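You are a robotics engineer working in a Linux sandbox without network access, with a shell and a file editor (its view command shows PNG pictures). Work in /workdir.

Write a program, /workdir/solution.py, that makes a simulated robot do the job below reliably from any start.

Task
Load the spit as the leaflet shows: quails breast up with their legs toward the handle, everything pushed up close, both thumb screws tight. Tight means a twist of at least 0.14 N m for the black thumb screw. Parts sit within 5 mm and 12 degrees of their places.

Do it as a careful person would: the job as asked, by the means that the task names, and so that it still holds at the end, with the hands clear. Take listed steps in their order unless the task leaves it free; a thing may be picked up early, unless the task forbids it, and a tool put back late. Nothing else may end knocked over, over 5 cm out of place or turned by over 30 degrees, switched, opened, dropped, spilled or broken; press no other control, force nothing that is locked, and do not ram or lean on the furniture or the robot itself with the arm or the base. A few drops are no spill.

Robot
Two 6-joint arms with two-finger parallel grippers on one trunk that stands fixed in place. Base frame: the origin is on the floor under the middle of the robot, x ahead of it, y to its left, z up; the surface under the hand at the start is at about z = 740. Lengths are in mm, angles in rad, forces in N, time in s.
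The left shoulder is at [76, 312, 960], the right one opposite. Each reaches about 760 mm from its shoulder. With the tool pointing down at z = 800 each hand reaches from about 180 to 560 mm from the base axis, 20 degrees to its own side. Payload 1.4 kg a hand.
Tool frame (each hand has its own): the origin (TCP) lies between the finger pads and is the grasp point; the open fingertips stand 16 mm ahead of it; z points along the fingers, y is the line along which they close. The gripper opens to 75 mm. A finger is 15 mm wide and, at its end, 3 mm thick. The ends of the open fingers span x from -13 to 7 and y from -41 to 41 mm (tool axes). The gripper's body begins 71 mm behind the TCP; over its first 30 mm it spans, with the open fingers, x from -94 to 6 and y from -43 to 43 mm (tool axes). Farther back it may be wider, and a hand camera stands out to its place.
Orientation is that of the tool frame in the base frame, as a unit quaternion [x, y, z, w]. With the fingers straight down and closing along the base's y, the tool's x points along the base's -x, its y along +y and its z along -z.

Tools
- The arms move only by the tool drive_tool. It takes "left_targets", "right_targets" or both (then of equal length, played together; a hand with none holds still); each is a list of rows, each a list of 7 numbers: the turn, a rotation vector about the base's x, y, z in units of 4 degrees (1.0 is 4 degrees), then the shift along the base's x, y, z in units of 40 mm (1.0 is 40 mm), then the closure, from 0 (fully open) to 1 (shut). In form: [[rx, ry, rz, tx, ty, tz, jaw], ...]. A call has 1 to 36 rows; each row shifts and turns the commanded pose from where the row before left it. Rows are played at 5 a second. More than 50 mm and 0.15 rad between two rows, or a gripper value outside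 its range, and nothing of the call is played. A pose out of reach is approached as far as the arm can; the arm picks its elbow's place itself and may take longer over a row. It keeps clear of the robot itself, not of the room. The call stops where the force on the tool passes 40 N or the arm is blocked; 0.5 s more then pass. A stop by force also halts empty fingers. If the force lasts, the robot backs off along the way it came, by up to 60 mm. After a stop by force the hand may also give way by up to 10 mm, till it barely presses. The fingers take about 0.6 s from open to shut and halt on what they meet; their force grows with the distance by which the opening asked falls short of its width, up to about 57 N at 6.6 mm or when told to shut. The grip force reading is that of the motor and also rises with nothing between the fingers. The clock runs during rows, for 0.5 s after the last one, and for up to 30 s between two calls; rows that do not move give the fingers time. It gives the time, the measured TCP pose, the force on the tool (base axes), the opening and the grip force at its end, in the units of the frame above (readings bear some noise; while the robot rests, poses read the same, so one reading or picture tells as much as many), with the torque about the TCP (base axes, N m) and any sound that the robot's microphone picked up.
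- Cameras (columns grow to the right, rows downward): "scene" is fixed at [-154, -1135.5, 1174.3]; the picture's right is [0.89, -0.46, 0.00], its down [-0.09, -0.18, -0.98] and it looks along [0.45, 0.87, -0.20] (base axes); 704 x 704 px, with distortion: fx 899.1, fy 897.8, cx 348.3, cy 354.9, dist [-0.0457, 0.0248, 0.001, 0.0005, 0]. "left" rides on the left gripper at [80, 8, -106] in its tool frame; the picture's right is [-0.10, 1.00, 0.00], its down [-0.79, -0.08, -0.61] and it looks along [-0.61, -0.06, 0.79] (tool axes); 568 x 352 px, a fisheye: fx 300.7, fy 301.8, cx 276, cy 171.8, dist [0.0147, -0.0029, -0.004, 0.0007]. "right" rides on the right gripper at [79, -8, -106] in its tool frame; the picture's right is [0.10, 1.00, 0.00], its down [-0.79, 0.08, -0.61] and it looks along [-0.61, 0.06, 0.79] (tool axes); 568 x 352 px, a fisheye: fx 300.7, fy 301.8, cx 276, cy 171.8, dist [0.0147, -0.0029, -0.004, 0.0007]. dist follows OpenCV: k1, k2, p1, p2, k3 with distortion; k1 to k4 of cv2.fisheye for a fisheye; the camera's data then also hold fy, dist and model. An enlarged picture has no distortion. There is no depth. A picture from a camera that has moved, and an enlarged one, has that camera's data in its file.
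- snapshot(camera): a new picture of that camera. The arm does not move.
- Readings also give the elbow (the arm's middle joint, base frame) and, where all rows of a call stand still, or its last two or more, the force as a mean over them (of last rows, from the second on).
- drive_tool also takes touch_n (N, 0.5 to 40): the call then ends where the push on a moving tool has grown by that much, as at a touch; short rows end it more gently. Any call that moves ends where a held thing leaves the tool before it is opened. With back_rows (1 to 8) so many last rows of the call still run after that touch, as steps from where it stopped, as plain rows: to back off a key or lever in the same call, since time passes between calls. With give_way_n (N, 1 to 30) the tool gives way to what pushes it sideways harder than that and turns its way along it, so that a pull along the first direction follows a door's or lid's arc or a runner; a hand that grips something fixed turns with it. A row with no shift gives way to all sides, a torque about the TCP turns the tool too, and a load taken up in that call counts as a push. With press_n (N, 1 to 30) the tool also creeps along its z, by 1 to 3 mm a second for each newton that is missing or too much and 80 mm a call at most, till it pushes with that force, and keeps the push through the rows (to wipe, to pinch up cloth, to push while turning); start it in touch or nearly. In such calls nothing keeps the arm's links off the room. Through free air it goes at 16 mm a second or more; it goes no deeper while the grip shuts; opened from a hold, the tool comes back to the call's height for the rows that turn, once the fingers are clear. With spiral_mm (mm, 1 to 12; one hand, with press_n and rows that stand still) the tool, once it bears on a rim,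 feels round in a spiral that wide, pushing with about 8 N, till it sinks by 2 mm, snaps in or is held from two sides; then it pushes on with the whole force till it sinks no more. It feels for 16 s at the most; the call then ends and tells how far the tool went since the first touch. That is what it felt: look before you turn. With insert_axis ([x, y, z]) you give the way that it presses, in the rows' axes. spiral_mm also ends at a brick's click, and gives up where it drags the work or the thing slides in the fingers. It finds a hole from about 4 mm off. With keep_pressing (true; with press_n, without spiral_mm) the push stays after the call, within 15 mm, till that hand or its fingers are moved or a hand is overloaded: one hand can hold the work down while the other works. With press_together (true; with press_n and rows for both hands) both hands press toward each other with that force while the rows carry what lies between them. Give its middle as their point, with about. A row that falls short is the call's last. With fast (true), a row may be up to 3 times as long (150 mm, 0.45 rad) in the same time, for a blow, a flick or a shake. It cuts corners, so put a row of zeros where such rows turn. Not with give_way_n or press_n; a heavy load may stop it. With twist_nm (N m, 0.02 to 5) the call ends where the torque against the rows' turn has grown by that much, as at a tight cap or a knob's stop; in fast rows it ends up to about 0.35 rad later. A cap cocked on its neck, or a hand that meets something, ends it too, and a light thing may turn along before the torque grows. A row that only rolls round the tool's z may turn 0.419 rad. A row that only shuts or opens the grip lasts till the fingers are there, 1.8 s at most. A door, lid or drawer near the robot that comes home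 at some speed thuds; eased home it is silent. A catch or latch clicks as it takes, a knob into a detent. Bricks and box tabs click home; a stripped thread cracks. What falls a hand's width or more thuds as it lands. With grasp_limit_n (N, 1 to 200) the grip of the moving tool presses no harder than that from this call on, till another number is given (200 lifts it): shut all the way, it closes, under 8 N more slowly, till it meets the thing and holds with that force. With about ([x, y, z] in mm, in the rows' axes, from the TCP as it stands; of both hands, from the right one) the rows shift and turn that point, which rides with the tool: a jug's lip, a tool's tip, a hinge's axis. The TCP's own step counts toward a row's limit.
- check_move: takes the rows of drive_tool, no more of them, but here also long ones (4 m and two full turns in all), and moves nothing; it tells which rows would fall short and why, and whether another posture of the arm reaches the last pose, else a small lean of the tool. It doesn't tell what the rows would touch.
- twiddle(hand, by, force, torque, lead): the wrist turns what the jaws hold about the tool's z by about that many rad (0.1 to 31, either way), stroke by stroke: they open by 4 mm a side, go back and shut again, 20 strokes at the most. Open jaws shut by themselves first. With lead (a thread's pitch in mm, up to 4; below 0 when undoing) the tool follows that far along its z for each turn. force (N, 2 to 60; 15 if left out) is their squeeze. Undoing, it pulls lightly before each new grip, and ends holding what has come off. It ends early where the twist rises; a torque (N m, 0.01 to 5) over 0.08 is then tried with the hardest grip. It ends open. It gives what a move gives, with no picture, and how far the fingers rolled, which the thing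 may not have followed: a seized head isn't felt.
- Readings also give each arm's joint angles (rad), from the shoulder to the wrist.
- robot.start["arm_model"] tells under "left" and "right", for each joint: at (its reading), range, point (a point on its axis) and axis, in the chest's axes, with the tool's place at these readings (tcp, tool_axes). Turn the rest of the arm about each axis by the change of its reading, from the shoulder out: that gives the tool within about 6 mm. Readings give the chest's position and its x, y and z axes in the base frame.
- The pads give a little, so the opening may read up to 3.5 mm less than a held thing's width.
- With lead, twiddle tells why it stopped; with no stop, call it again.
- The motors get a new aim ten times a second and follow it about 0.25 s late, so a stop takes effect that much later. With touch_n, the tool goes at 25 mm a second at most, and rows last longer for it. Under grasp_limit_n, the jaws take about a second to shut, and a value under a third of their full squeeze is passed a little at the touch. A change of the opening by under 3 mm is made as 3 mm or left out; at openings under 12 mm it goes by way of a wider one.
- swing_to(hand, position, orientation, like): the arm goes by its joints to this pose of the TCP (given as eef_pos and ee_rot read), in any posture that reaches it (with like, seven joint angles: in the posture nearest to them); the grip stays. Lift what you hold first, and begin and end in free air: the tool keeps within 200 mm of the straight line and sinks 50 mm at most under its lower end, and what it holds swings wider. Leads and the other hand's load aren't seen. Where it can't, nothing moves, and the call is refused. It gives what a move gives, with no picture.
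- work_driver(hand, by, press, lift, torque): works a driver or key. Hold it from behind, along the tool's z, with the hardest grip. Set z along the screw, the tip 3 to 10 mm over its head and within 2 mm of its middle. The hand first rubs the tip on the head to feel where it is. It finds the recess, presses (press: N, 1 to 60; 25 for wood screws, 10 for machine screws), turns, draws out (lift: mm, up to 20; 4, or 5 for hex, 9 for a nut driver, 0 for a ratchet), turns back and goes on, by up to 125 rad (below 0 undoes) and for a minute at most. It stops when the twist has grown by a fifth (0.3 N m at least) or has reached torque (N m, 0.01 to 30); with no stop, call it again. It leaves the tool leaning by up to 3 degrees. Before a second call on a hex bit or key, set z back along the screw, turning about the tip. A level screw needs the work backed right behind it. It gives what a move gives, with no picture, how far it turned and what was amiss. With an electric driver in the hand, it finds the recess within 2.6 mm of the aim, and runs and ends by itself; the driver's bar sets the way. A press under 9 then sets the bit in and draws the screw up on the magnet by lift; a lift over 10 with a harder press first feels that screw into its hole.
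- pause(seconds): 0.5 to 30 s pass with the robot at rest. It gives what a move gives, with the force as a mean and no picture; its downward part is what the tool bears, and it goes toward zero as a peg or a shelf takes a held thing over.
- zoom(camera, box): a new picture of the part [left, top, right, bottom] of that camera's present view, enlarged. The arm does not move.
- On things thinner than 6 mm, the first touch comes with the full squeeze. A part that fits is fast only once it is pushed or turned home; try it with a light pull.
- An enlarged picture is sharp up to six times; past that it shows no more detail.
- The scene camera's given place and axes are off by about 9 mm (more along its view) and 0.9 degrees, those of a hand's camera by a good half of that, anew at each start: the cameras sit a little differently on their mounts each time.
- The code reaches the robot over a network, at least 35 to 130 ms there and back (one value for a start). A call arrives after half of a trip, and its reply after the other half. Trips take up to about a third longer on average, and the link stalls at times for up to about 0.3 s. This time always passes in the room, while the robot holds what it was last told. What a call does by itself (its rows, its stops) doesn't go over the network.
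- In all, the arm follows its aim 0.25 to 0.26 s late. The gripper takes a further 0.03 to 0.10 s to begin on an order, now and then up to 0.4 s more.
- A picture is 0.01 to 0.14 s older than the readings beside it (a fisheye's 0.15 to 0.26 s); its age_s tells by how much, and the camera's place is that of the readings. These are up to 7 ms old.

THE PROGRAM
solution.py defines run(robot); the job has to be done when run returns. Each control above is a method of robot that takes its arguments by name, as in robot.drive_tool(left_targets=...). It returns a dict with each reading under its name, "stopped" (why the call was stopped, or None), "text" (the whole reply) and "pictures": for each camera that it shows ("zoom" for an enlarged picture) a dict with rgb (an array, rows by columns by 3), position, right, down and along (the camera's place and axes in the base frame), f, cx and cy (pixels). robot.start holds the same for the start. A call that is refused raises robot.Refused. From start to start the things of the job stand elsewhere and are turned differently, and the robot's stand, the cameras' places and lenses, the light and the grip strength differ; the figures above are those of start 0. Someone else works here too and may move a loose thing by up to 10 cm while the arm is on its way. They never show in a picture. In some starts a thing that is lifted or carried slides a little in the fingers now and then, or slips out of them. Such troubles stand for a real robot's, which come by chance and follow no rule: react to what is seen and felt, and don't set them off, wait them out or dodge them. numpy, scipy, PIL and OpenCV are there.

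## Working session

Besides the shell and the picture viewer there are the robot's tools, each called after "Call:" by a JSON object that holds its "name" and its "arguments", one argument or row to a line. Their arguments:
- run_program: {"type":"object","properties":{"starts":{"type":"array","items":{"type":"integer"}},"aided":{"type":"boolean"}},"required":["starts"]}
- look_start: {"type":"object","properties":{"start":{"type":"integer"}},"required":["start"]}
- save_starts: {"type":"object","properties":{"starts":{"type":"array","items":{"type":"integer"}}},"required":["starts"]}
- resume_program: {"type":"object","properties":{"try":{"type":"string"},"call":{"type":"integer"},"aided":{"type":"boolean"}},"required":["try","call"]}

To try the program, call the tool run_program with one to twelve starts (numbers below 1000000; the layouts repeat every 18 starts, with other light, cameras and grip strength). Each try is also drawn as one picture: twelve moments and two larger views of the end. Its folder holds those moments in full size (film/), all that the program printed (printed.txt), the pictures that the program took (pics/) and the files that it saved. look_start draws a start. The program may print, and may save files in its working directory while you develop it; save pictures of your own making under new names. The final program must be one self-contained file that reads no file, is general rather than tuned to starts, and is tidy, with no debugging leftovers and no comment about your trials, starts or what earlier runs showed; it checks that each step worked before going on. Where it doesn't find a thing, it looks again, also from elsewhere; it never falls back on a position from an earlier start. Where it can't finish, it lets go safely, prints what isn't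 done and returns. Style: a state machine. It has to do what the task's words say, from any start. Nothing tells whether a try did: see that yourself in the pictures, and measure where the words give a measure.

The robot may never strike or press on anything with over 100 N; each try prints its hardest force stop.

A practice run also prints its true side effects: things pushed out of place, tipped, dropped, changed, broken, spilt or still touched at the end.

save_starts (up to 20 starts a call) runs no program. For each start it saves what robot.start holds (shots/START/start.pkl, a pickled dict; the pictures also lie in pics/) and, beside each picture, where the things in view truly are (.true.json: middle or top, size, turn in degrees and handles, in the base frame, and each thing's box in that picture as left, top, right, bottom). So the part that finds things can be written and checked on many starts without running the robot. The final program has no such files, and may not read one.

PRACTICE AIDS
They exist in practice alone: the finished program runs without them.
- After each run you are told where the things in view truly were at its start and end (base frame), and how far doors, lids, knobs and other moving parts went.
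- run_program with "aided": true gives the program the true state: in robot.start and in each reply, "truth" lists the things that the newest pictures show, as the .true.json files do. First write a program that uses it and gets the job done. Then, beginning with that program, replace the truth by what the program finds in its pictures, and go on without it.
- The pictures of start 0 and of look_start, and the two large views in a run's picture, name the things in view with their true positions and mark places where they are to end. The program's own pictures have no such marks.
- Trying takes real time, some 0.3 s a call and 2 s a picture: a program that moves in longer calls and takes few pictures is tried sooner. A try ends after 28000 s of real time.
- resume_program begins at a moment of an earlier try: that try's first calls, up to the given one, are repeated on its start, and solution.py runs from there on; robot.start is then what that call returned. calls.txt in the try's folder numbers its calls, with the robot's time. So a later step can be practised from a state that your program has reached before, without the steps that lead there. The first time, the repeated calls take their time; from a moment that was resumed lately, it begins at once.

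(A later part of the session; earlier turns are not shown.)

```bash
cd /workdir && cat src/m_job.py; cat exp9.py; cat exp_common.py
```

```text
# ---------------------------------------------------------------------------
# The job as a state machine: each state is a method that returns the next state
# ---------------------------------------------------------------------------
class Job(Screwer):
    def __init__(self, robot):
        super().__init__(robot)
        self.views = self.part = self.arm = self.flip = None
        self.robot, self.screws, self.counts, self.lean = robot, [], collections.Counter(), 0.0

    @property
    def step(self):
        return LEAFLET_STEPS[len(self.loaded)] if len(self.loaded) < len(LEAFLET_STEPS) else None

    @property
    def fork(self):
        """The end fork that gets the next screw."""
        return [thing for thing in self.loaded if thing.name == "end fork"][len(self.screws)]

    def loose(self, *names):
        return [thing for thing in self.world.named(*names) if thing not in self.loaded + self.screws]

    def finished_world(self):
        world = copy.copy(self.world)
        world.things = world.things + [Thing(step.name, kind_of(step.name).shape, self.slot(step.seat) @ step.flip)
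                                       for step in LEAFLET_STEPS[len(self.loaded):]]
        return world

    def mounts_for(self, name):
        """The grips for the next part of a kind."""
        if name == "screw":
            world = self.finished_world()
            forks = [thing for thing in world.named("end fork") if thing.low[2] > TABLE + 40]
            return self.screw_mounts(world, max(forks, key=lambda fork: fork.place[1] * (-1 if self.screws else 1)))
        return self.rod_mounts(next(step for step in LEAFLET_STEPS[len(self.loaded):] if step.name == name))

    def ways_to_move(self, thing):
        """Grips for carrying a part or, where these are poor, a way to drag it out from under the rod."""
        takes = sorted(itertools.islice(ways_to_take(self.world, self.arms, thing), 24), key=lambda take: take.cost)[:8]
        if thing.name == "quail" or (takes and takes[0].cost < 3.2):
            return takes, None
        outward = -self.rod.T[:3, 1]
        drags = itertools.islice(ways_to_drag(self.world, self.arms, thing, outward), 20)
        return takes, min((drag for drag in drags if not takes or drag.shift @ outward > 30),
                          key=lambda drag: drag.cost, default=None)

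    def transfer(self, thing, mounts):
        """Lays a part where, and how, it can be taken for the spit, or at least drags it nearer."""
        takes, drag = self.ways_to_move(thing)
        if drag:
            self.drag(drag.arm, thing, drag.tool, drag.shift)
        elif takes:
            take, T = plan_transfer(self.world, self.finished_world(), takes, thing, mounts)
            self.lift(take.arm, thing, take.grip)
            self.put_down(take.arm, T @ take.arm.grasp)
        else:
            raise Trouble("no hand gets at the %s" % thing.name)

    def gets_shut_in(self, thing):
        """Whether the loaded spit would put a part out of reach."""
        if thing.name == "bearing" or thing.gap(Thing("", ROD, shifted(self.rod.T, -60 * EZ)), 110.0) >= 110:
            return False
        later = self.finished_world()
        return best_mount(later, thing, thing.T, self.mounts_for(thing.name))[0] > 3 and \
            not any(take.cost < 2.7 for take in itertools.islice(ways_to_take(later, self.arms, thing), 12))

    def on_spit(self, T):
        """Whether the part at work, at T, is on the rod or, for a screw, in its boss."""
        if self.part.name == "screw":
            return self.step is None and norm(apply(T, (SCREW_REACH - 4) * EX) - apply(self.fork.T, BOSS_TOP * EZ)) < 3.5
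        s, *aside = self.on_rod(T)[:3, 3]
        return norm(aside) < 16 and s < self.length - 8

    def free_hands(self):
        """Leaves what a hand holds on the rod, or puts it back on the table, and draws the hand back."""
        for arm in self.arms:
            if not arm.in_step:
                arm.regain_aim()
            if arm.held and (not arm.taken_at or (self.step and self.on_spit(arm.held_pose))):
                self.let_go(arm, 12)
            elif arm.held:
                s, *aside = self.on_rod(arm.held_pose)[:3, 3]
                arm.withdraw(max(self.length + 70 - s, 1) * self.along if norm(aside) < 16 else 12 * EZ)
                self.world.bad_poses.append(arm.taken_at[0])
                self.put_down(arm, *arm.taken_at, doubt=10)
            elif self.world.arm_gap(arm, arm.q) < 10:
                arm.set_fingers(min(max(arm.opening, arm.width + 10), FULL_OPENING))
                arm.withdraw(-APPROACH * arm.tool[:3, 2])

    def set_level(self, quail):
        """Sets a loaded quail back on the middle of the rod."""
        self.arm = self.regrip(quail, LEAFLET_STEPS[self.loaded.index(quail)], UNTURNED)
        self.leave_on_rod(self.arm, UNTURNED, False)

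    def count(self, what, limit):
        """Counts how often something is tried at the present step."""
        key = what, len(self.loaded), len(self.screws)
        self.counts[key] += 1
        if self.counts[key] > limit:
            raise Stuck("too many tries to " + what)
        return self.counts[key]

    def enter(self, state):
        """Runs one state and returns the next."""
        try:
            try:
                return getattr(self, state)()
            except (Trouble, self.robot.Refused) as trouble:
                print("Trouble in state %s: %s" % (state, trouble))
                if isinstance(trouble, Dropped):
                    self.upset.add(self.part.name)
                self.count("recover", 8)
                return "recover"
        except Stuck as reason:
            print("Giving up:", reason)
            return "give_up"

    # -- states
    def survey(self):
        self.views = self.look_round()
        return "find_parts"

    def find_parts(self):
        self.take_stock(self.chart_table(self.views), trusting=True)
        self.views = None
        self.level()
        return "gauge"

    def gauge(self):
        self.measure_rod()
        return "search" if self.lacking() else "clear"

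    def search(self):
        """Looks for the lacking parts all over the table and, for the part at work, along the rod."""
        self.look_again()
        if self.step and self.flip is not None and self.part.name == self.step.name and self.part.name in self.lacking():
            self.part = Thing(self.part.name, self.part.shape, self.slot(self.length - 25))
            self.seek_on_rod(self.part, self.step, self.flip)
            self.world.things.append(self.part)
            return "inspect"
        if self.lacking():
            raise Missing("not found: " + ", ".join(self.lacking()))
        return "clear"

    def clear(self):
        """Moves a part that the loaded spit would put out of reach, the nearest first."""
        for thing in sorted(self.loose(*PARTS), key=lambda thing: thing.place[0]) if self.step else ():
            if self.counts[thing] < 5 and self.gets_shut_in(thing) and any(self.ways_to_move(thing)):
                self.part = thing
                self.counts[thing] += 1
                self.observe(thing)
                self.transfer(thing, self.mounts_for(thing.name))
                return "clear"
        return "fetch"

    def fetch(self):
        """Takes the next part with a grip that will do for the spit."""
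        if len(self.screws) == 2:
            return "finish"
        name = self.step.name if self.step else "screw"
        mounts = self.mounts_for(name)
        if not mounts:
            raise Trouble("no hand can bring the %s to the spit" % name)
        self.part = part = min(self.loose(name), key=lambda thing: min(best_mount(self.world, thing, thing.T, mounts)[0], 5))
        for patience in (3.5, 4.5, np.inf, np.inf):
            self.observe(part)
            cost, mount = best_mount(self.world, part, part.T, mounts)
            if cost < patience:
                self.arm, self.flip, self.lean = mount.arm, mount.flip, 0.0
                self.lift(self.arm, part, mount.grip)
                self.check_hold(self.arm)
                moved = difference(inverse(self.arm.grasp), inverse(mount.grip.T))
                if self.step and (norm(moved[:3]) > 0.3 or norm(moved[3:]) > (14 if name == "quail" else 7)):
                    raise Trouble("the %s sits askew in the fingers" % name)
                return "mount" if self.step else "set_screw"
            self.transfer(part, mounts)
        raise Trouble("the %s does not come to lie within reach" % name)

    def mount(self):
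        self.thread(self.arm, self.step, self.flip)
        return "advance"

    def advance(self):
        """Takes the held part as far along the rod as this hand can."""
        step, arm = self.step, self.arm
        arrives = seated = self.carry(arm, step, self.flip)
        if arrives and step.entry:
            apart = 1.8 if self.count("get the tines into the quail", 8) % 2 else 3.4
            offsets = self.lean + apart * np.array([0, 1, -1])
            seated = self.spike(arm, step, offsets) if step.name == "quail" else self.stab(arm, step, self.flip, offsets)
            if not seated:
                self.draw_back(arm, step, self.flip)
        self.leave_on_rod(arm, self.flip, seated)
        if step.name in ("quail", "handle") or arrives != seated:
            return "inspect"
        return "change_hands" if step.entry and not arrives else "push"

    def change_hands(self):
        self.count("take the part along the rod", 12)
        self.arm = self.regrip(self.part, self.step, self.flip)
        return "advance"

    def back_off(self):
        """Draws back a part whose tines, or the tines before it, have gone wrong."""
        step, (s, aside) = self.step, self.on_rod(self.part.T)[:2, 3]
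        self.count("draw the part back", 4)
        self.lean = -1.5 * np.sign(aside) * (step.name == "quail")
        self.arm = self.regrip(self.part, step, self.flip, self.seat(step) + step.entry + 12 - s)
        self.draw_back(self.arm, step, self.flip)
        self.leave_on_rod(self.arm, self.flip, False)
        return "inspect"

    def push(self):
        self.push_home(self.part, self.step, self.flip, min(2 + 3 * self.count("push the part home", 10), 14))
        return "inspect"

    def inspect(self):
        """Looks where the part sits on the rod and decides what it still needs."""
        step, part, soft = self.step, self.part, self.step.name == "quail"
        before = self.loaded[-1:] if self.station(part.T) < step.seat + 60 and step.name != "handle" else []
        self.measure_on_rod(before + [part])
        if before and not self.sits_level(before[0]):
            self.count("level the quail", 4)
            self.set_level(before[0])
            return "inspect"
        s, level = self.station(part.T), self.sits_level(part)
        gap = s - self.seat(step)
        tries = self.count("seat the part", 12) if gap < max(step.entry - 4, 8) else 0
        if level and gap < 2.2 + 0.35 * tries and (s < step.seat + 4.5 or soft or tries > 2):
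            self.loaded.append(part)
            return "clear" if self.step else "review"
        if step.entry and tries and gap > (4 if soft else 10) and (not level or tries % 3 == 0):
            return "back_off"
        return "change_hands" if soft or (step.entry and gap > 12) else "push"

    def review(self):
        """Before the screws lock the forks: do all the quails still sit level?"""
        for quail in self.loaded[6:1:-2]:
            self.measure_on_rod([quail], 8)
            while not self.sits_level(quail):
                self.count("level the quail", 6)
                self.set_level(quail)
                self.measure_on_rod([quail], 8)
        return "fetch"

    def set_screw(self):
        self.insert(self.arm, self.fork, self.flip)
        self.let_go(self.arm, 14)
        return "turn_screw"

    def turn_screw(self):
        self.measure_screw(self.part, self.fork)
        if not self.tighten(self.part, self.fork):
            raise Trouble("the screw does not get tight")
        if self.measure_screw(self.part, self.fork) < LEAD_IN + THREAD_TRAVEL - 1.5:
            raise Trouble("the screw is not all the way in")
        self.screws.append(self.part)
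        return "fetch"

    def recover(self):
        """After a trouble: frees the hands and finds out what has become of the part at work."""
        if self.rod is None or self.views:
            return "survey"
        self.free_hands()
        part = self.part
        if self.length is None:
            return "gauge"
        if part not in self.loose(*PARTS):
            return "search" if self.lacking() else "review" if part in self.loaded[8:] else "clear"
        with contextlib.suppress(Missing):
            if not self.on_spit(part.T):
                if part.low[2] > TABLE + 15:
                    part.put(settled(part.name, part.T))
                self.observe(part, 3)
                return "clear"
            if self.step:
                self.seek_on_rod(part, self.step, self.flip)
                return "inspect"
            self.measure_screw(part, self.fork)
            return "turn_screw"
        self.world.things.remove(part)
        self.look_near(part.place)
        return "search" if self.lacking() else "clear"

    def give_up(self):
        for attempt in (self.free_hands, self.lower_and_open, self.finish):
            with contextlib.suppress(Trouble, self.robot.Refused):
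                attempt()
        left = [step.name for step in LEAFLET_STEPS[len(self.loaded):]] + ["thumb screw"] * (2 - len(self.screws))
        print("Not done:", ", ".join(left) or "drawing the hands back")

    def lower_and_open(self):
        for arm in self.arms:
            if arm.held:
                arm.slide(arm.tool, -EZ, arm.tool[2, 3] - TABLE, 2.0)
                self.let_go(arm, 12)

    def finish(self):
        for arm in self.arms:
            self.world.travel(arm, PARKED)


def run(robot):
    job, state = Job(robot), "survey"
    while state:
        state = job.enter(state)

STOP_AT=None; MAX_TROUBLES=6; SHORT=[]; LIMIT=6300
def shorten():
    global LEAFLET_STEPS
    log('SHORT'); del LEAFLET_STEPS[2:7]
    LEAFLET_STEPS[2]=LEAFLET_STEPS[2]._replace(entry=0)
    def push(self):
        if len(self.loaded)==2: return 'inspect'
        self.push_home(self.part,self.step,self.flip,min(5*self.count("push the part home",6),25)); return 'inspect'
    def inspect(self,old=Job.inspect):
        if len(self.loaded)<2: return old(self)
        self.measure_on_rod(self.loaded[2:]+[self.part]); self.loaded.append(self.part); return 'fetch'
    Job.push,Job.inspect=push,inspect
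def run(robot):
    spy(); robot,saved=restore(robot)
    job,state=saved or (Job(robot),'survey')
    if not saved: job.short=any(norm(np.subtract(robot.start['left_eef_pos'],p))<.3 for p in SHORT)
    if job.short: shorten()
    troubles=0; T0=time.time()
    try:
      while state and state!=STOP_AT:
        t0=time.time(); log('STATE',state,job.step.name if job.step else 'screw')
        state=job.enter(state); troubles+=state=='recover'
        if state not in('find_parts','finish',None): checkpoint(robot,'%s (%.0fs)'%(state,time.time()-t0),(job,state))
        if troubles>MAX_TROUBLES or time.time()-T0>LIMIT: print('cut off'); break
    except Exception: print(traceback.format_exc()[-500:]); log(traceback.format_exc())
    finally: log('SPENT %.0f'%(time.time()-T0),time.process_time(),dict(SPENT)); print('loaded',len(job.loaded),'screws',len(job.screws))

import pickle,time,os,sys,glob,traceback
np.set_printoptions(precision=1,suppress=True,linewidth=220,formatter={'float_kind':lambda x:'%.1f'%x})
def flat(p,yaw): return pose(turn([0,0,yaw]),p)
def show(T): return '%s x%s z%s'%(T[:3,3],np.round(T[:3,0]*57.3,1),np.round(T[:3,2]*57.3,1))
def dif(A,B):
    d=difference(A,B); return 'r%s d%s'%(d[:3]*57.3,d[3:])
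def overlay(v,items=()):
    im=v.rgb[...,::-1].copy()
    for shape,T in items:
        for a in edges_in_view(shape,T,v)[1]: cv2.circle(im,tuple(int(x) for x in a*8),8,(0,0,255),-1,cv2.LINE_AA,3)
    return im
def pic(name,v,items=()): cv2.imwrite(name+'.png',overlay(v,items))
def montage(ims,n=3,size=400,name='m.png'):
    m=[cv2.resize(cv2.imread(i) if isinstance(i,str) else i if isinstance(i,np.ndarray) else i.rgb[...,::-1],(size,size)) for i in ims]; m+=[m[0]*0]*(-len(m)%n)
    cv2.imwrite(name,np.vstack([np.hstack(m[i:i+n]) for i in range(0,len(m),n)]))
SPENT=collections.defaultdict(lambda:np.zeros(3)); LOG=[]; ROBOT=[None]
def log(*a):
    r=ROBOT[0]
    with open('log.txt','a') as f: print('%4d'%(r.calls if r else 0),*a,file=f)
class Proxy:
    def __init__(s,r,calls=0): s.r=r; s.calls=calls; s.start=r.start; s.Refused=r.Refused; s.last=s.read=r.start; s.truth=r.start.get('truth',[]); ROBOT[0]=s
    def __getattr__(s,n):
        f=getattr(s.r,n)
        def g(**k):
            s.calls+=1; t0=time.time(); before=s.last.get('time',0); s.last=f(**k); SPENT[n]+=np.array([1,time.time()-t0,s.last.get('time',before)-before])
            if 'left_width' in s.last: s.read=s.last
            if s.last.get('truth'): s.truth=s.last['truth']
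            odd={a:b for a,b in s.last.items() if (a=='stopped' and b) or 'reach' in a or 'sound' in a or 'hear' in a}
            if odd: log('!!',n,str(odd)[:250])
            return s.last
        return g
def save(path,obj):
    class P(pickle.Pickler):
        def persistent_id(s,o):
            if isinstance(o,Proxy): return 'robot'
            if isinstance(o,type) and globals().get(o.__name__) is o: return o.__name__
            if isinstance(o,Shape):
                for k,v in globals().items():
                    if v is o: return k
    with open(path,'wb') as f: P(f,2).dump(obj)
def load_state(path,robot=None):
    class U(pickle.Unpickler):
        def persistent_load(s,p): return robot if p=='robot' else globals()[p]
    return U(open(path,'rb')).load()
def key_of(r): return '%.1f_%d'%(r['time'],round(sum(r['left_joint angles'])*1e3+sum(r['right_joint angles'])*1e3))
def checkpoint(robot,name,state):
    r=robot.last if 'left_joint angles' in robot.last else robot.pause(seconds=.5)
    save('/workdir/state/%s.pkl'%key_of(r),(robot.calls,state)); log('CHECK',name,'call',robot.calls,'t',r['time'])
def restore(robot):
    p=Proxy(robot)
    if robot.start['time']<1: return p,None
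    path='/workdir/state/%s.pkl'%key_of(robot.start)
    if not os.path.exists(path):
        path=min(glob.glob('/workdir/state/*.pkl'),key=lambda f:abs(float(os.path.basename(f).split('_')[0])-robot.start['time'])+.1*abs(int(f[:-4].split('_')[1])-int(key_of(robot.start).split('_')[1]))); print('nearest',path,key_of(robot.start))
    p.calls,state=load_state(path,p); return p,state
TRUE_NAME={'bearing':'bearing','end fork':'end fork','double fork':'double','quail':'raw quail','handle':'handle','screw':'black'}
EEF={0:(248.3,483.6),1:(290.1,418.7),2:(265.7,457.6),3:(290.6,410.6),4:(247.5,479.0),5:(289.2,425.9),6:(303.5,134.8),7:(273.7,456.1),8:(298.5,155.8),9:(308.0,303.0),10:(272.8,440.9),11:(282.5,424.5),12:(270.3,446.4),13:(259.7,461.7),14:(293.0,410.8),15:(295.4,159.8),16:(275.2,447.1),17:(279.7,427.4)}
def which_start(robot): return next((k for k,p in EEF.items() if norm(np.subtract(robot.start['left_eef_pos'][:2],p))<.3),-1)
def true_of(name,P):
    c=[t for t in ROBOT[0].truth if TRUE_NAME.get(name,name) in t['name']]
    return min(c,key=lambda t:norm(np.array(t['centre'])-P)) if c else None
def true_near(name,P):
    c=[t for t in ROBOT[0].truth if TRUE_NAME.get(name,name) in t['name']] if ROBOT[0] else []
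    if not c: return ''
    t=min(c,key=lambda t:norm(np.array(t['centre'])-P)); return 'TRUE %s y%d t%d'%([int(x) for x in t['centre']],t['yaw'],t['tilt'])
def spy():
    G=globals()
    def wrap(owner,name,after):
        f=owner[name] if isinstance(owner,dict) else getattr(owner,name)
        def g(*a,**k):
            t0=time.time(); r=f(*a,**k); after(r,time.time()-t0,*a,**k); return r
        owner.__setitem__(name,g) if isinstance(owner,dict) else setattr(owner,name,g)
    def located(r,dt,name,guesses,shifts,views,spread):
        T,f=r; who=sys._getframe(2).f_code.co_name
        if who not in('fit_at_spot','take_stock') or (len(guesses)<9 and f>.35 and len(views)<4): log(' ',who,name,'%.2f'%f,T[:3,3],'y%.1f'%np.degrees(np.arctan2(T[1,0],T[0,0])),dif(inverse(guesses[len(guesses)//2*(who=='fit_at_spot')])@T,np.eye(4)),true_near(name,T[:3,3]))
        if len(views)>3: return
        thin=[copy.copy(v) for v in views]
        for v in thin: v.rgb=None; v.blind=np.packbits(v.blind)
        if hasattr(views[0],'call') and (who!='fit_at_spot' or len(guesses)<9): save('f%04d_%s_%s.pkl'%(ROBOT[0].calls,who,name[:2]),dict(name=name,guesses=guesses,shifts=shifts.astype(np.float32),views=thin,spread=spread,T=T,f=f,truth=true_near(name,T[:3,3])))
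        if who=='fit_at_spot' and (len(guesses)>9 or f<.4): return
        cv2.imwrite('f%04d_%s.jpg'%(ROBOT[0].calls,who),np.hstack([cv2.resize(overlay(v,[(kind_of(name).shape,T)]),(400,400)) for v in views[:3]]))
    wrap(G,'locate',located)
    wrap(Arm,'_view',lambda v,dt,*a:setattr(v,'call',ROBOT[0].calls))
    wrap(Arm,'slide',lambda r,dt,arm,start,d,dist,limit,*a,**k:log('  slide',arm.name,'%.1f/%.1f'%(r,dist),dif(arm.tool,shifted(start,r*d)),arm.width))
    wrap(Arm,'settle',lambda r,dt,arm,goal,tol=1,*a,**k:log('  settle miss %.1f'%r,dif(arm.tool,goal),sys._getframe(2).f_code.co_name) if r>1.5*tol else 0)
    wrap(Loader,'rod_error',lambda r,dt,*a:log('  rod_error',r))
    wrap(Loader,'sight',lambda r,dt,j,arm:log('  sight',show(j.on_rod(arm.held_pose)),'roll %.0f'%(57.3*j.roll(arm.held_pose))))
    wrap(Loader,'best_reach',lambda r,dt,j,thing,o,s,goal,*a:log('  best_reach',r[0].name,show(r[1].T),'from %.0f to %.0f goal %.0f'%(s,r[2],goal),'%.1fs'%dt))
    wrap(G,'plan_transfer',lambda r,dt,*a:log('  transfer',r[0].arm.name,'c%.1f'%r[0].cost,show(r[0].grip.T),'to',show(r[1]),'%.1fs'%dt))
    wrap(Hands,'take',lambda r,dt,j,arm,thing,o,**k:log('  took',arm.name,thing.name,arm.width,show(o.T)))
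    wrap(G,'best_mount',lambda r,dt,*a:log('  best_mount %.1f'%r[0],a[1].name,a[1].place) if sys._getframe(2).f_code.co_name in('fetch','clear') else 0)
    wrap(Finder,'identify',lambda r,dt,j,spot,names,vs:log('  identify',len(vs),spot[:2],len(names),'%.2f %.2f'%r[:2],r[2].name,r[2].place) if r[0]>.4 or len(vs)==3 else 0)
    wrap(Finder,'measure_rod',lambda r,dt,j:log('  rod',show(j.rod.T),j.length))
    wrap(Loader,'measure_on_rod',lambda r,dt,j,ts,*a:[log('  on rod',t.name,show(j.on_rod(t.T)),'roll %.0f'%(57.3*j.roll(t.T)),true_near(t.name,t.place)) for t in ts])
    wrap(Screwer,'measure_screw',lambda r,dt,j,t,f:log('  sunk %.1f'%r,show(t.T),show(f.T),true_near('screw',t.place)))
    wrap(Screwer,'best_swing',lambda r,dt,*a:log('  swing',r[0].name,show(r[1].T),r[2:],'%.1fs'%dt))
    wrap(Screwer,'best_azimuth',lambda r,dt,*a:log('  azimuth',r) if sys._getframe(2).f_code.co_name=='hover' else 0)
    wrap(Screwer,'find_boss',lambda r,dt,j,f,arm,vs,*a:log('  boss',r,'tip',apply(arm.held_pose,SCREW_REACH*EX),'miss',vs[-1].on_level(vs[-1].project(r),apply(arm.held_pose,SCREW_REACH*EX)[2])-apply(arm.held_pose,SCREW_REACH*EX),'tool',arm.tool[:3,3]))
    wrap(Hands,'drag',lambda r,dt,j,arm,t,tool,sh:log('  dragged',t.name,arm.name,show(tool),sh,t.place))
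    follow=Arm.follow
    def followed(arm,path,*a,**k):
        b=arm.tool; before=arm.motors; follow(arm,path,*a,**k)
        with open('lag.txt','a') as f: print(ROBOT[0].calls,arm.side,int(k.get('load') is not None or bool(a) or bool(arm.stopped)),int(arm.held is not None),len(path),*('%.4f'%x for x in np.r_[before,arm.motors,arm.aim,arm.way,path[-1],arm.q,arm.strain]),sys._getframe(1).f_code.co_name,sys._getframe(2).f_code.co_name,file=f)
        if 'twist_nm' in k: log('  stroke',dif(arm.tool,b),arm.torque*100,arm.width,arm.stopped)
    Arm.follow=followed
    let_go=Hands.let_go
    def letting(j,arm,spare):
        t=arm.held; up=t.name=='quail' and j.rod and j.on_spit(arm.held_pose)
        log('  let_go',t.name,show(j.on_rod(arm.held_pose)))
        if up and ROBOT[0].truth: ROBOT[0].snapshot(camera=arm.name); log('    before',true_near(t.name,arm.held_pose[:3,3]),'rod',j.rod.place,j.slot(j.station(arm.held_pose))[:3,3])
        let_go(j,arm,spare)
        if up and ROBOT[0].truth: ROBOT[0].snapshot(camera=arm.name); log('    after',true_near(t.name,t.place))
    Hands.let_go=letting
    trouble=Trouble.__init__
    def troubled(e,*a):
        trouble(e,*a); log('TROUBLE',type(e).__name__,*a,[f.name for f in traceback.extract_stack()[-9:-1] if f.name not in('g','enter','run')])
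    Trouble.__init__=troubled
View.__setstate__=lambda s,d:s.__dict__.update({k:v for k,v in d.items() if k not in('_slopes','maps')})
```

```bash
cd /workdir && cat e.py dev.py mock.py L | head -150; ls runs 2>/dev/null | tail -5; ls
```

```text
import glob
def files(): return sorted(glob.glob('/workdir/src/*.py'))
def sub(a,b,path=None,all=False):
    hits=[f for f in ([path] if path else files()) if a in open(f).read()]
    assert len(hits)==1 or (all and hits),(hits,a[:70])
    for f in hits:
        s=open(f).read(); assert all or s.count(a)==1,('many',a[:70]); open(f,'w').write(s.replace(a,b))
def cut(a,b,new):
    """replace from a up to (not including) b"""
    hits=[f for f in files() if a in open(f).read()]; assert len(hits)==1,(hits,a[:70])
    s=open(hits[0]).read(); assert s.count(a)==1,('many',a); i=s.index(a); j=s.index(b,i+1) if b else len(s); open(hits[0],'w').write(s[:i]+new+s[j:])
import os; os.environ.setdefault('OMP_NUM_THREADS','1')
from lib import *
import pickle,mont,sys,time
np.set_printoptions(precision=1,suppress=True,linewidth=220)
def V(d):
    v=View.__new__(View); v.__dict__.update(d); v._slopes={}; v.maps={}; return v
def tri(eyes,rays):
    A=np.eye(3)-rays[:,:,None]*rays[:,None,:]
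    p=np.linalg.solve(A.sum(0),(A@eyes[...,None]).sum(0))[:,0]
    return p,norm((A@(p-eyes)[...,None])[...,0])
def load(run): return pickle.load(open(f'/workdir/runs/{run}/out.pkl','rb'))
def ip(u): return tuple(int(round(x)) for x in u)
class Fake: pass
def arms_of(D):
    rb=Fake(); rb.start=D['start']; arms=[Arm(rb,'left',1),Arm(rb,'right',-1)]
    for a in arms: a.calibration=D['cal'][a.name]
    return arms
def draw(v,items,scale=1):
    im=cv2.resize(v.rgb[...,::-1],None,fx=scale,fy=scale,interpolation=cv2.INTER_CUBIC)
    for shape,T in items:
        p,u,n=edges_in_view(shape,T,v)
        for a in u: cv2.circle(im,ip((a+.5)*scale*8-4),8,(0,0,255),-1,cv2.LINE_AA,3)
    return im
def flat(p,yaw): return pose(turn([0,0,yaw]),p)
def yawof(T): return np.degrees(np.arctan2(T[1,0],T[0,0]))
def fit_each(shape,T,vs,spread):
    """fit per view shifts by moving each camera sideways"""
    out=[]
    for v in vs:
        Ti,f=fit(shape,T,[v],[1e-3]*3+[6,6,6],spans=(6,6,4,2.5,1.5,1,.8),view_slack=.01)
        d=Ti[:3,3]-T[:3,3]; ray=unit(T[:3,3]-v.eye); out.append(((d-ray*(d@ray)),d@ray,f))
    return out
def edge_score(shape,T,vs):
    tot=0;n=0
    for v in vs:
        Ti,_=fit(shape,T,[v],[.01]*3+[2,2,2],spans=(1.5,.8,.6),view_slack=.01)
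        p,u,nn=edges_in_view(shape,Ti,v); s=v.scale(T[:3,3]); o,c=edge_offsets(v,u,nn,1.0*s)
        tot+=(c*np.exp(-(o/s/.35)**2)).sum(); n+=len(o)
    return tot/n
def tune(make,p,sets,step=.5,rounds=2):
    p=dict(p); sc=lambda p:np.mean([edge_score(make(**p),T,vs) for T,vs in sets]); best=sc(p)
    for r in range(rounds):
        for k in p:
            for s in (step,-step):
                while True:
                    q=dict(p); q[k]+=s; v=sc(q)
                    if v<=best: break
                    p,best=q,v
        print(round(best,3),p,flush=True); step/=2
    return p

import glob
def fitcase(path):
    D=load_state(path); folder=os.path.dirname(path)
    pics=sorted(glob.glob(folder+'/pics/*.png'),key=lambda f:int(os.path.basename(f).split('_')[0])); pics=[f for f in pics if not os.path.basename(f).startswith('000')]
    calls=[int(l.split()[0]) for l in open(folder+'/calls.txt') if 'zoom' in l or 'snapshot' in l]; m=dict(zip(calls[::-1],pics[::-1]))
    for v in D['views']:
        v.rgb=cv2.imread(m[v.call])[...,::-1].copy(); v.blind=np.unpackbits(v.blind)[:v.rgb.shape[0]*v.rgb.shape[1]].reshape(v.rgb.shape[:2])>0
    return D
def job_at(t):
    f=min(glob.glob('/workdir/state/*.pkl')+glob.glob('/workdir/old/state043/*.pkl'),key=lambda f:abs(float(os.path.basename(f).split('_')[0])-t)); return load_state(f)[1][0]
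def jobs(run):
    out={}
    for l in open(f'/workdir/runs/{run}/log.txt'):
        if ' CHECK ' in l:
            w=l.split(); c=int(w[w.index('call')+1]); t=float(w[-1])
            for f in glob.glob('/workdir/state/%.1f_*.pkl'%t):
                k,(j,s)=load_state(f)
                if k==c: out[c]=(j,s)
    return out
from layouts import *
import lib,traceback
G=lib.__dict__
G['FRICTION']*=0; G['SAG']*=0; G['BACKLASH']*=0; G['GIVE']*=0
start=pickle.load(open('shots/0/start.pkl','rb'))
class R:
    Refused=type('Refused',(Exception,),{})
    def __init__(s): s.start=start; s.calls=0; s.rows=0; s.pics=0
JOB=[None]; VERB=os.environ.get('V')
def out(*a):
    if VERB: print(*a,flush=True)
def callers(): return [f.name for f in traceback.extract_stack()]
def drive(rows_of,**o):
    for arm,rows in rows_of.items():
        arm.robot.calls+=(len(rows)+35)//36; arm.robot.rows+=len(rows)
        was=arm.motors; arm.motors=arm.aim-arm.strain; arm.stopped=None
        arm.width=max(arm.opening,arm.held.hw if arm.held else 0)
        if arm.opening==0 and not arm.held:
            f=sys._getframe()
            while f:
                if f.f_code.co_name in('take','tighten') and 'use' not in callers():
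                    arm.width=f.f_locals['option'].width-1
                    if 'thing' in f.f_locals: f.f_locals['thing'].hw=arm.width
                f=f.f_back
        if 'twist_nm' in o:
            arm.turns=getattr(arm,'turns',0)+sum(abs(r[2]) for r in rows)*deg(4)
            if arm.turns>37: arm.stopped='twist'; arm.motors=was
G['drive']=drive
def aims(s,path,load=None): return list(path)
Arm.aims_along=aims; Arm.learn_lag=lambda s,b:0; Arm.rest=lambda s:0
def zoom(s,p=None,size=0):
    s.robot.pics+=1; v=View(s.wide_picture,s.tool@s.mount); return v
Arm.zoom=Arm.snapshot=zoom
G['locate']=lambda name,guesses,*a:(guesses[0],.9)
Loader.rod_error=lambda *a:np.zeros(3)
slide=Arm.slide
def slide2(arm,start,d,dist,limit,*a,**k):
    who=sys._getframe(1); j=JOB[0]
    if who.f_code.co_name in('push_home','spike','carry','stab'):
        s=who.f_locals['s'] if who.f_code.co_name=='push_home' else j.station(start@inverse(arm.grasp)); dist=min(dist,s-j.step.seat)
    if who.f_code.co_name=='put_down': dist=7
    if who.f_code.co_name=='drag': dist=6
    if who.f_code.co_name=='insert': dist=2.5+LEAD_IN if who.f_locals['rim'] else 6
    return slide(arm,start,d,dist,limit,*a,**k)
Arm.slide=slide2
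fb=Screwer.find_boss
def fb2(j,fork,arm,views,screws,spread):
    return apply(fork.T,BOSS_TOP*EZ)
Screwer.find_boss=fb2
sp=Loader.spike
def sp2(j,arm,step,o):
    print('   spike',arm.name,'look %.2f'%-unit((arm.grasp@arm.mount)[:3,3])[0],'z',arm.grasp[:3,2]*57.3); return sp(j,arm,step,o)
Loader.spike=sp2
ms=Screwer.measure_screw
def ms2(j,s,f):
    r=ms(j,s,f)
    for a in j.arms: a.turns=0
    return r
Screwer.measure_screw=ms2
route=World.route; STAT=[]
def route2(w,arm,goal):
    t0=time.time(); p=route(w,arm,goal); dt=time.time()-t0
    ends=min(w.arm_gap(arm,arm.q),w.arm_gap(arm,goal)); g=min(w.arm_gap(arm,q) for q in p[::2]+[goal]); STAT.append((dt,len(p)))
    if g<min(ends,6)-2.5 or dt>4 or len(p)>80: print('   route gap %.1f ends %.1f rows %d %.1fs'%(g,ends,len(p),dt),callers()[-6:-2])
    return p
World.route=route2
tr=Job.transfer
def tr2(j,t,m):
    a=t.place[:2].copy(); t0=time.time(); tr(j,t,m); print('   transfer',t.name,a,'->',t.place[:2],sys._getframe(1).f_code.co_name,'%.0fs'%(time.time()-t0),flush=True)
046_start17
046_start2
046_start4
046_start7
046_start9
L
__pycache__
build.sh
dev.py
e.py
ed1.py
ed2.py
exp10.py
exp5.py
exp6.py
exp7.py
exp8.py
exp9.py
exp_common.py
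layouts.py
lg.py
lib.py
lint.py
m1.txt
m2.py
m2.txt
mj.py
mock.py
mont.py
mp.py
o1.txt
o2.txt
old
pics
q1.py
q2.py
q3.py
q4.py
q5.py
q6.py
q7.py
qb.py
qe.py
qm.py
qm2.py
qm3.py
qo.py
qt.py
qt2.py
qt3.py
qt4.py
qt5.py
qt6.py
qv.py
runs
screw_dev.py
shots
show_truth.py
skills_dev.py
solution.py
src
start0
state
surveys
t1.py
t10.py
t11.py
t12.py
t13.py
t14.py
t15.py
t16.py
t17.py
t18.py
t19.py
t2.py
t20.py
t21.py
t22.py
t23.py
t24.py
t25.py
t26.py
t27.py
t3.py
t30.py
t31.py
t32.py
t33.py
t4.py
t5.py
t5m.py
t6.py
t7.py
t8.py
t9.py
tv.py
v
```

```bash
cd /workdir && grep -nE "boss|slide|sunk|stroke|azimuth|swing|STATE|TROUBLE|settle miss|!!" runs/046_start15/log.txt | awk -F: '$1>0' | sed -n '/STATE set_screw/,$p' | cut -c1-190 | head -120
```

```text
460:1031 STATE set_screw screw
461:1031   azimuth (np.float64(0.2825705724830401), np.float64(-0.5890486225480862))
462:1040   find_boss end fork 0.56 [485.6 305.0 819.2] y-88.6 r[-0.4 -0.0 -0.2] d[-0.1 -0.0 -2.5] TRUE [491, 287, 824] y-90 t0
463:1040   boss [485.5 304.9 840.2] tip [482.5 304.4 857.2] miss [-44.7 36.5 0.0] tool [474.0 310.4 895.1]
465:1049   slide left 5.8/13.0 r[0.0 -0.6 0.1] d[3.2 0.8 0.7] 23.4
467:1051   find_boss end fork 0.74 [485.6 307.2 820.0] y-88.4 r[0.4 0.0 -0.0] d[-2.3 0.0 -1.7] TRUE [491, 287, 824] y-90 t0
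468:1051   boss [485.2 307.1 841.0] tip [489.5 301.9 841.3] miss [-5.7 6.3 0.0] tool [478.7 307.8 881.5]
469:1058   settle miss 1.6 r[0.4 -0.2 0.0] d[1.1 0.7 2.3] insert
470:1064   slide left 3.2/8.5 r[0.0 -0.3 -0.1] d[1.4 0.0 0.1] 23.4
472:1066   find_boss end fork 0.62 [484.6 307.1 819.7] y-88.3 r[0.4 0.0 0.1] d[-2.2 -0.9 -1.9] TRUE [491, 287, 824] y-90 t0
473:1066   boss [484.2 307.0 840.7] tip [485.6 308.0 840.8] miss [-1.6 -0.9 0.0] tool [474.9 314.2 881.0]
474:1077   slide left 2.7/8.5 r[0.2 -0.6 0.1] d[0.7 0.8 0.0] 23.4
476:1079   find_boss end fork 0.61 [483.7 307.3 819.8] y-88.3 r[0.3 0.0 0.1] d[-2.5 -1.8 -1.8] TRUE [491, 287, 824] y-90 t0
477:1079   boss [483.4 307.2 840.8] tip [485.2 308.0 840.7] miss [-1.1 -1.4 0.0] tool [474.1 314.1 880.9]
478:1090   slide left 2.4/8.5 r[0.2 -0.5 -0.1] d[1.8 0.2 0.3] 23.4
480:1092   find_boss end fork 0.61 [484.8 306.5 819.5] y-88.6 r[0.4 -0.0 -0.2] d[-1.7 -0.7 -2.2] TRUE [491, 287, 824] y-90 t0
481:1092   boss [484.4 306.4 840.5] tip [486.8 306.4 841.1] miss [-4.9 1.9 0.0] tool [475.8 312.6 881.3]
482:1099   settle miss 1.2 r[0.0 -0.3 0.2] d[1.0 -0.1 -0.2] insert
483:1104   slide left 2.6/8.5 r[0.0 -0.5 -0.0] d[0.8 0.5 0.0] 23.4
485:1106   find_boss end fork 0.67 [484.8 307.3 819.9] y-88.4 r[0.4 0.0 -0.0] d[-2.5 -0.7 -1.8] TRUE [491, 287, 824] y-90 t0
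486:1106   boss [484.4 307.2 840.9] tip [482.6 309.3 841.1] miss [0.9 -1.3 0.0] tool [471.5 315.5 881.3]
487:1114   slide left 4.5/8.5 r[0.1 -0.4 -0.5] d[3.1 -2.7 0.1] 23.4
489:1116   find_boss end fork 0.69 [484.6 307.3 819.5] y-88.4 r[0.5 0.0 0.0] d[-2.4 -0.9 -2.1] TRUE [491, 287, 824] y-90 t0
490:1116   boss [484.2 307.2 840.5] tip [486.9 305.2 839.2] miss [2.8 -2.3 0.0] tool [475.8 311.6 879.4]
491:1125   slide left 0.7/8.5 r[0.0 -0.5 -0.2] d[1.7 -0.1 0.0] 23.4
493:1127   find_boss end fork 0.75 [486.6 305.7 819.7] y-88.5 r[-0.8 -0.0 -0.1] d[-0.8 1.0 -2.0] TRUE [491, 287, 824] y-90 t2
494:1127   boss [486.6 305.6 840.7] tip [492.9 301.8 841.1] miss [-8.0 5.2 0.0] tool [481.6 308.2 881.3]
495:1140   slide left 3.0/8.5 r[-0.0 -0.7 0.2] d[2.4 0.6 0.1] 23.4
497:1142   find_boss end fork 0.62 [483.9 307.6 820.0] y-88.3 r[0.2 0.0 0.1] d[-2.8 -1.7 -1.6] TRUE [491, 287, 824] y-90 t0
498:1142   boss [483.6 307.5 841.0] tip [486.7 308.5 840.9] miss [-2.6 -1.4 0.0] tool [475.2 314.9 881.0]
499:1149   settle miss 1.1 r[-0.0 -0.2 -0.1] d[1.0 0.1 -0.3] insert
500:1154   slide left 2.7/8.5 r[0.1 -0.4 -0.0] d[2.6 0.8 0.1] 23.4
502:1156   find_boss end fork 0.59 [484.8 307.4 819.8] y-88.4 r[0.3 0.0 0.0] d[-2.5 -0.7 -1.9] TRUE [491, 287, 824] y-90 t0
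503:1156   boss [484.5 307.3 840.8] tip [487.0 307.9 840.8] miss [-2.9 -0.3 0.0] tool [475.7 314.3 881.0]
504:1169   slide left 2.3/8.5 r[-0.1 -0.7 -0.3] d[1.3 -0.6 0.0] 23.4
506:1171   find_boss end fork 0.64 [485.7 307.4 819.9] y-88.6 r[0.5 0.0 -0.2] d[-2.5 0.2 -1.8] TRUE [491, 287, 824] y-90 t0
507:1171   boss [485.3 307.3 840.9] tip [486.5 306.3 841.1] miss [-2.4 1.9 0.0] tool [475.0 313.0 881.3]
508:1178   settle miss 1.8 r[0.0 -0.5 -0.2] d[1.4 0.7 1.5] insert
509:1184   slide left 2.5/8.5 r[0.5 -0.6 0.4] d[2.6 2.7 0.3] 23.4
511:1186   find_boss end fork 0.41 [486.2 307.1 821.2] y-88.5 r[-0.2 -0.0 -0.1] d[-2.2 0.6 -0.5] TRUE [491, 287, 825] y-90 t9
512:1186   boss [486.0 307.0 842.2] tip [486.6 311.8 841.5] miss [2.3 -7.2 0.0] tool [475.1 317.9 881.7]
513:1193   settle miss 1.8 r[-0.0 0.7 -0.1] d[-0.8 -1.1 -2.2] insert
514:1198   slide left 4.5/8.5 r[-0.1 0.0 -0.1] d[1.6 0.6 0.3] 23.4
516:1200   find_boss end fork 0.39 [485.5 308.2 820.8] y-88.6 r[-0.2 -0.0 -0.2] d[-3.3 -0.0 -0.9] TRUE [491, 287, 825] y-90 t10
517:1200   boss [485.3 308.1 841.8] tip [492.3 303.8 839.8] miss [1.1 -2.0 0.0] tool [481.2 310.5 880.1]
518:1212   slide left 2.1/8.5 r[-0.2 -0.1 0.3] d[0.3 0.3 0.2] 23.4
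520:1214   find_boss end fork 0.69 [485.0 306.4 819.2] y-88.5 r[-0.6 -0.0 -0.1] d[-1.6 -0.6 -2.5] TRUE [491, 287, 824] y-90 t1
521:1214   boss [485.0 306.4 840.2] tip [492.1 303.3 840.4] miss [-8.0 3.7 0.0] tool [480.9 310.0 880.6]
522:1221   settle miss 1.0 r[0.0 -0.4 -0.4] d[-0.0 -0.4 -0.9] insert
523:1225   slide left 2.8/8.5 r[-0.3 -0.2 0.0] d[-0.4 0.0 0.1] 23.4
525:1227   find_boss end fork 0.59 [483.7 307.4 819.5] y-88.3 r[0.5 0.0 0.1] d[-2.6 -1.8 -2.1] TRUE [491, 287, 824] y-90 t0
526:1227   boss [483.3 307.3 840.5] tip [483.8 306.8 840.4] miss [0.1 -0.0 0.0] tool [472.6 313.6 880.5]
527:1234   settle miss 1.7 r[0.0 -0.5 -0.2] d[1.4 -0.1 0.6] insert
528:1239   slide left 2.6/8.5 r[0.1 -0.4 0.0] d[1.9 0.5 0.1] 23.4
530:1241   find_boss end fork 0.57 [483.5 308.2 819.6] y-88.4 r[0.3 0.0 0.0] d[-3.4 -2.0 -2.0] TRUE [491, 287, 824] y-90 t0
531:1241   boss [483.2 308.1 840.6] tip [486.1 307.4 840.4] miss [-2.0 -0.0 0.0] tool [474.7 314.0 880.5]
532:1242 TROUBLE Trouble the screw does not go into the boss ['_run_module_as_main', '_run_code', '<module>', 'set_screw', 'insert']
534:1242 STATE recover screw
535:1252   slide left 16.8/19.0 r[0.5 0.7 -0.0] d[-1.9 1.4 0.0] 23.4
539:1266 STATE clear screw
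541:1266 STATE fetch screw
548:1286 STATE set_screw screw
549:1286   azimuth (np.float64(0.28526848936256344), np.float64(-0.5890486225480862))
550:1295   find_boss end fork 0.49 [486.2 305.6 819.5] y-88.0 r[0.1 0.0 0.4] d[-0.8 0.7 -2.1] TRUE [491, 287, 824] y-90 t0
551:1295   boss [486.0 305.5 840.5] tip [480.5 304.8 856.4] miss [-40.4 34.6 0.0] tool [472.4 312.5 896.5]
553:1306   slide left 7.1/13.0 r[0.1 -0.7 -0.2] d[2.0 -0.6 0.3] 23.6
555:1308   find_boss end fork 0.59 [484.6 307.5 820.0] y-88.3 r[-0.8 0.0 0.1] d[-2.6 -0.9 -1.7] TRUE [491, 287, 825] y-90 t4
556:1308   boss [484.7 307.3 841.0] tip [488.6 301.2 839.9] miss [0.9 2.5 0.0] tool [479.2 308.6 879.9]
557:1320   slide left 2.0/8.5 r[0.2 -0.6 -0.2] d[1.2 0.1 0.0] 23.6
559:1322   find_boss end fork 0.75 [486.6 305.8 819.4] y-88.5 r[-1.1 0.0 -0.1] d[-0.9 1.0 -2.2] TRUE [491, 287, 825] y-90 t3
560:1322   boss [486.8 305.7 840.4] tip [492.0 305.4 840.5] miss [-5.3 0.4 0.0] tool [481.7 311.2 880.5]
561:1336   slide left 6.6/8.5 r[0.1 -0.2 -0.2] d[0.2 -0.7 0.2] 23.6
563:1338   find_boss end fork 0.61 [484.5 307.3 820.0] y-88.3 r[0.4 -0.0 0.1] d[-2.5 -1.0 -1.7] TRUE [491, 287, 825] y-90 t1
564:1338   boss [484.2 307.2 841.0] tip [487.0 305.1 836.6] miss [20.0 -15.2 0.0] tool [477.0 310.9 876.6]
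567:1342 STATE turn_screw screw
570:1352   sunk 4.9 [486.0 304.8 871.7] x[-0.7 -0.1 -57.3] z[-47.6 31.9 0.5] [485.7 305.0 821.6] x[1.2 -57.3 -0.1] z[0.1 -0.1 57.3] TRUE [491, 305, 857] y130 t0
571:1352   swing left [-10.9 0.0 1.6] x[8.6 -0.0 56.7] z[56.7 0.0 -8.6] (np.float64(-5.497787143782138), np.float64(-8.246680715673207)) 0.4s
572:1359   stroke r[0.1 0.3 -156.5] d[1.2 4.9 -0.1] [-3.0 -2.0 5.0] 23.9 None
573:1366   stroke r[-0.3 0.3 -156.8] d[3.2 5.3 0.9] [0.0 -6.0 6.0] 23.8 None
574:1373   stroke r[0.0 0.4 -156.5] d[0.4 3.9 1.1] [-9.0 -5.0 10.0] 23.6 None
575:1380   stroke r[0.8 0.3 -156.5] d[1.4 4.2 0.1] [-6.0 -3.0 8.0] 23.8 None
576:1387   stroke r[0.3 0.3 -156.6] d[2.4 5.7 0.8] [-5.0 0.0 4.0] 24.1 None
577:1394   stroke r[0.2 -0.3 -156.1] d[1.4 4.0 0.6] [0.0 -4.0 3.0] 23.9 None
578:1399   settle miss 2.1 r[0.3 0.3 0.1] d[-2.0 -0.2 0.1] tighten
579:1401   stroke r[-0.1 0.3 -157.0] d[2.3 6.1 -0.4] [0.0 -5.0 9.0] 23.8 None
580:1406   settle miss 2.0 r[-0.1 -0.0 0.2] d[-1.9 0.3 0.8] tighten
581:1408   stroke r[0.4 -0.3 -157.0] d[2.9 4.8 0.2] [-4.0 -3.0 6.0] 23.6 None
582:1415   stroke r[0.1 0.3 -157.0] d[2.7 3.4 1.2] [-2.0 -8.0 9.0] 23.9 None
583:1422   stroke r[0.5 0.5 -156.7] d[2.1 3.7 -0.2] [-4.0 -3.0 8.0] 24.1 None
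584:1427   stroke r[0.4 0.2 -157.0] d[3.2 4.3 0.4] [-7.0 -8.0 4.0] 23.9 None
585:1432   settle miss 2.8 r[0.2 0.5 0.3] d[-2.6 0.2 -0.4] tighten
586:1434   stroke r[-0.2 -0.0 -157.0] d[5.2 6.6 0.8] [-1.0 -5.0 6.0] 23.8 None
587:1439   settle miss 6.4 r[0.2 0.8 0.2] d[-6.1 1.2 -1.3] tighten
588:1441   stroke r[-0.3 0.2 -157.3] d[7.4 5.1 -0.0] [-2.0 -7.0 6.0] 23.8 None
589:1446 !! drive_tool {'stopped': 'stopped in row 28 (left hand): the torque grew by the amount asked; the commanded pose is now the measured one'}
590:1446   stroke r[-0.1 -0.6 -142.2] d[2.3 2.6 -1.0] [-2.0 3.0 2.0] 23.6 stopped in row 28 (left hand): the torque grew by the amount asked; the commanded pose is now the measured one
591:1453   stroke r[-0.3 -1.1 -44.4] d[2.6 1.0 -0.4] [-2.0 1.0 20.0] 23.8 None
592:1458 !! drive_tool {'stopped': 'stopped in row 8 (left hand): the torque grew by the amount asked; the commanded pose is now the measured one'}
593:1458   stroke r[-0.5 -0.9 -24.4] d[2.7 1.8 -0.7] [1.0 -1.0 -4.0] 23.6 stopped in row 8 (left hand): the torque grew by the amount asked; the commanded pose is now the measured one
594:1464   settle miss 1.5 r[0.1 0.4 0.2] d[-1.0 0.9 1.1] tighten
595:1466 !! drive_tool {'stopped': 'stopped in row 5 (left hand): the torque grew by the amount asked; the commanded pose is now the measured one'}
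596:1466   stroke r[-0.3 -0.4 -5.5] d[0.9 0.4 -0.7] [0.0 -2.0 -2.0] 23.9 stopped in row 5 (left hand): the torque grew by the amount asked; the commanded pose is now the measured one
599:1479   sunk 9.4 [485.9 304.4 866.2] x[-1.6 1.0 -57.3] z[-47.5 31.9 1.9] [485.9 305.4 820.7] x[-0.5 -57.3 -0.5] z[-0.7 -0.4 57.3] TRUE [490, 304, 852] y127 t0
601:1480 STATE fetch screw
606:1497   settle miss 2.2 r[0.1 0.2 -0.0] d[-1.5 -1.3 -0.9] take
608:1507   slide left 7.7/9.0 r[0.1 -0.3 0.0] d[1.3 0.1 0.0] 23.4
613:1524   settle miss 3.0 r[-0.1 -0.5 0.5] d[2.4 1.5 0.6] take
614:1528   settle miss 4.2 r[-0.4 0.5 0.1] d[-3.1 -1.0 -2.4] take
615:1528 TROUBLE Trouble the fingers do not get round the screw ['<module>', 'fetch', 'lift', 'take', 'failure']
617:1528 STATE recover screw
620:1541 STATE clear screw
622:1541 STATE fetch screw
629:1559 STATE set_screw screw
630:1559   azimuth (np.float64(0.27476846998936977), np.float64(1.1780972450961724))
631:1569   find_boss end fork 0.67 [484.5 -28.9 817.9] y88.7 r[0.3 -0.0 2.2] d[-4.0 0.1 -2.0] TRUE [491, -11, 824] y89 t0
632:1569   boss [484.7 -29.0 838.9] tip [489.0 -25.5 857.5] miss [-29.8 -76.0 0.0] tool [485.7 -34.7 896.1]
634:1576   settle miss 1.5 r[0.7 0.5 0.1] d[-0.1 0.3 -0.6] insert
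635:1583   slide right 5.7/13.0 r[0.4 -0.6 0.1] d[2.6 1.4 0.3] 23.6
637:1585   find_boss end fork 0.67 [487.1 -25.0 818.3] y86.3 r[0.7 0.0 -0.1] d[-0.0 -2.3 -1.7] TRUE [491, -11, 825] y89 t5
638:1585   boss [487.5 -25.2 839.3] tip [487.6 -30.9 839.6] miss [-1.2 2.7 0.0] tool [483.9 -40.2 878.2]
```

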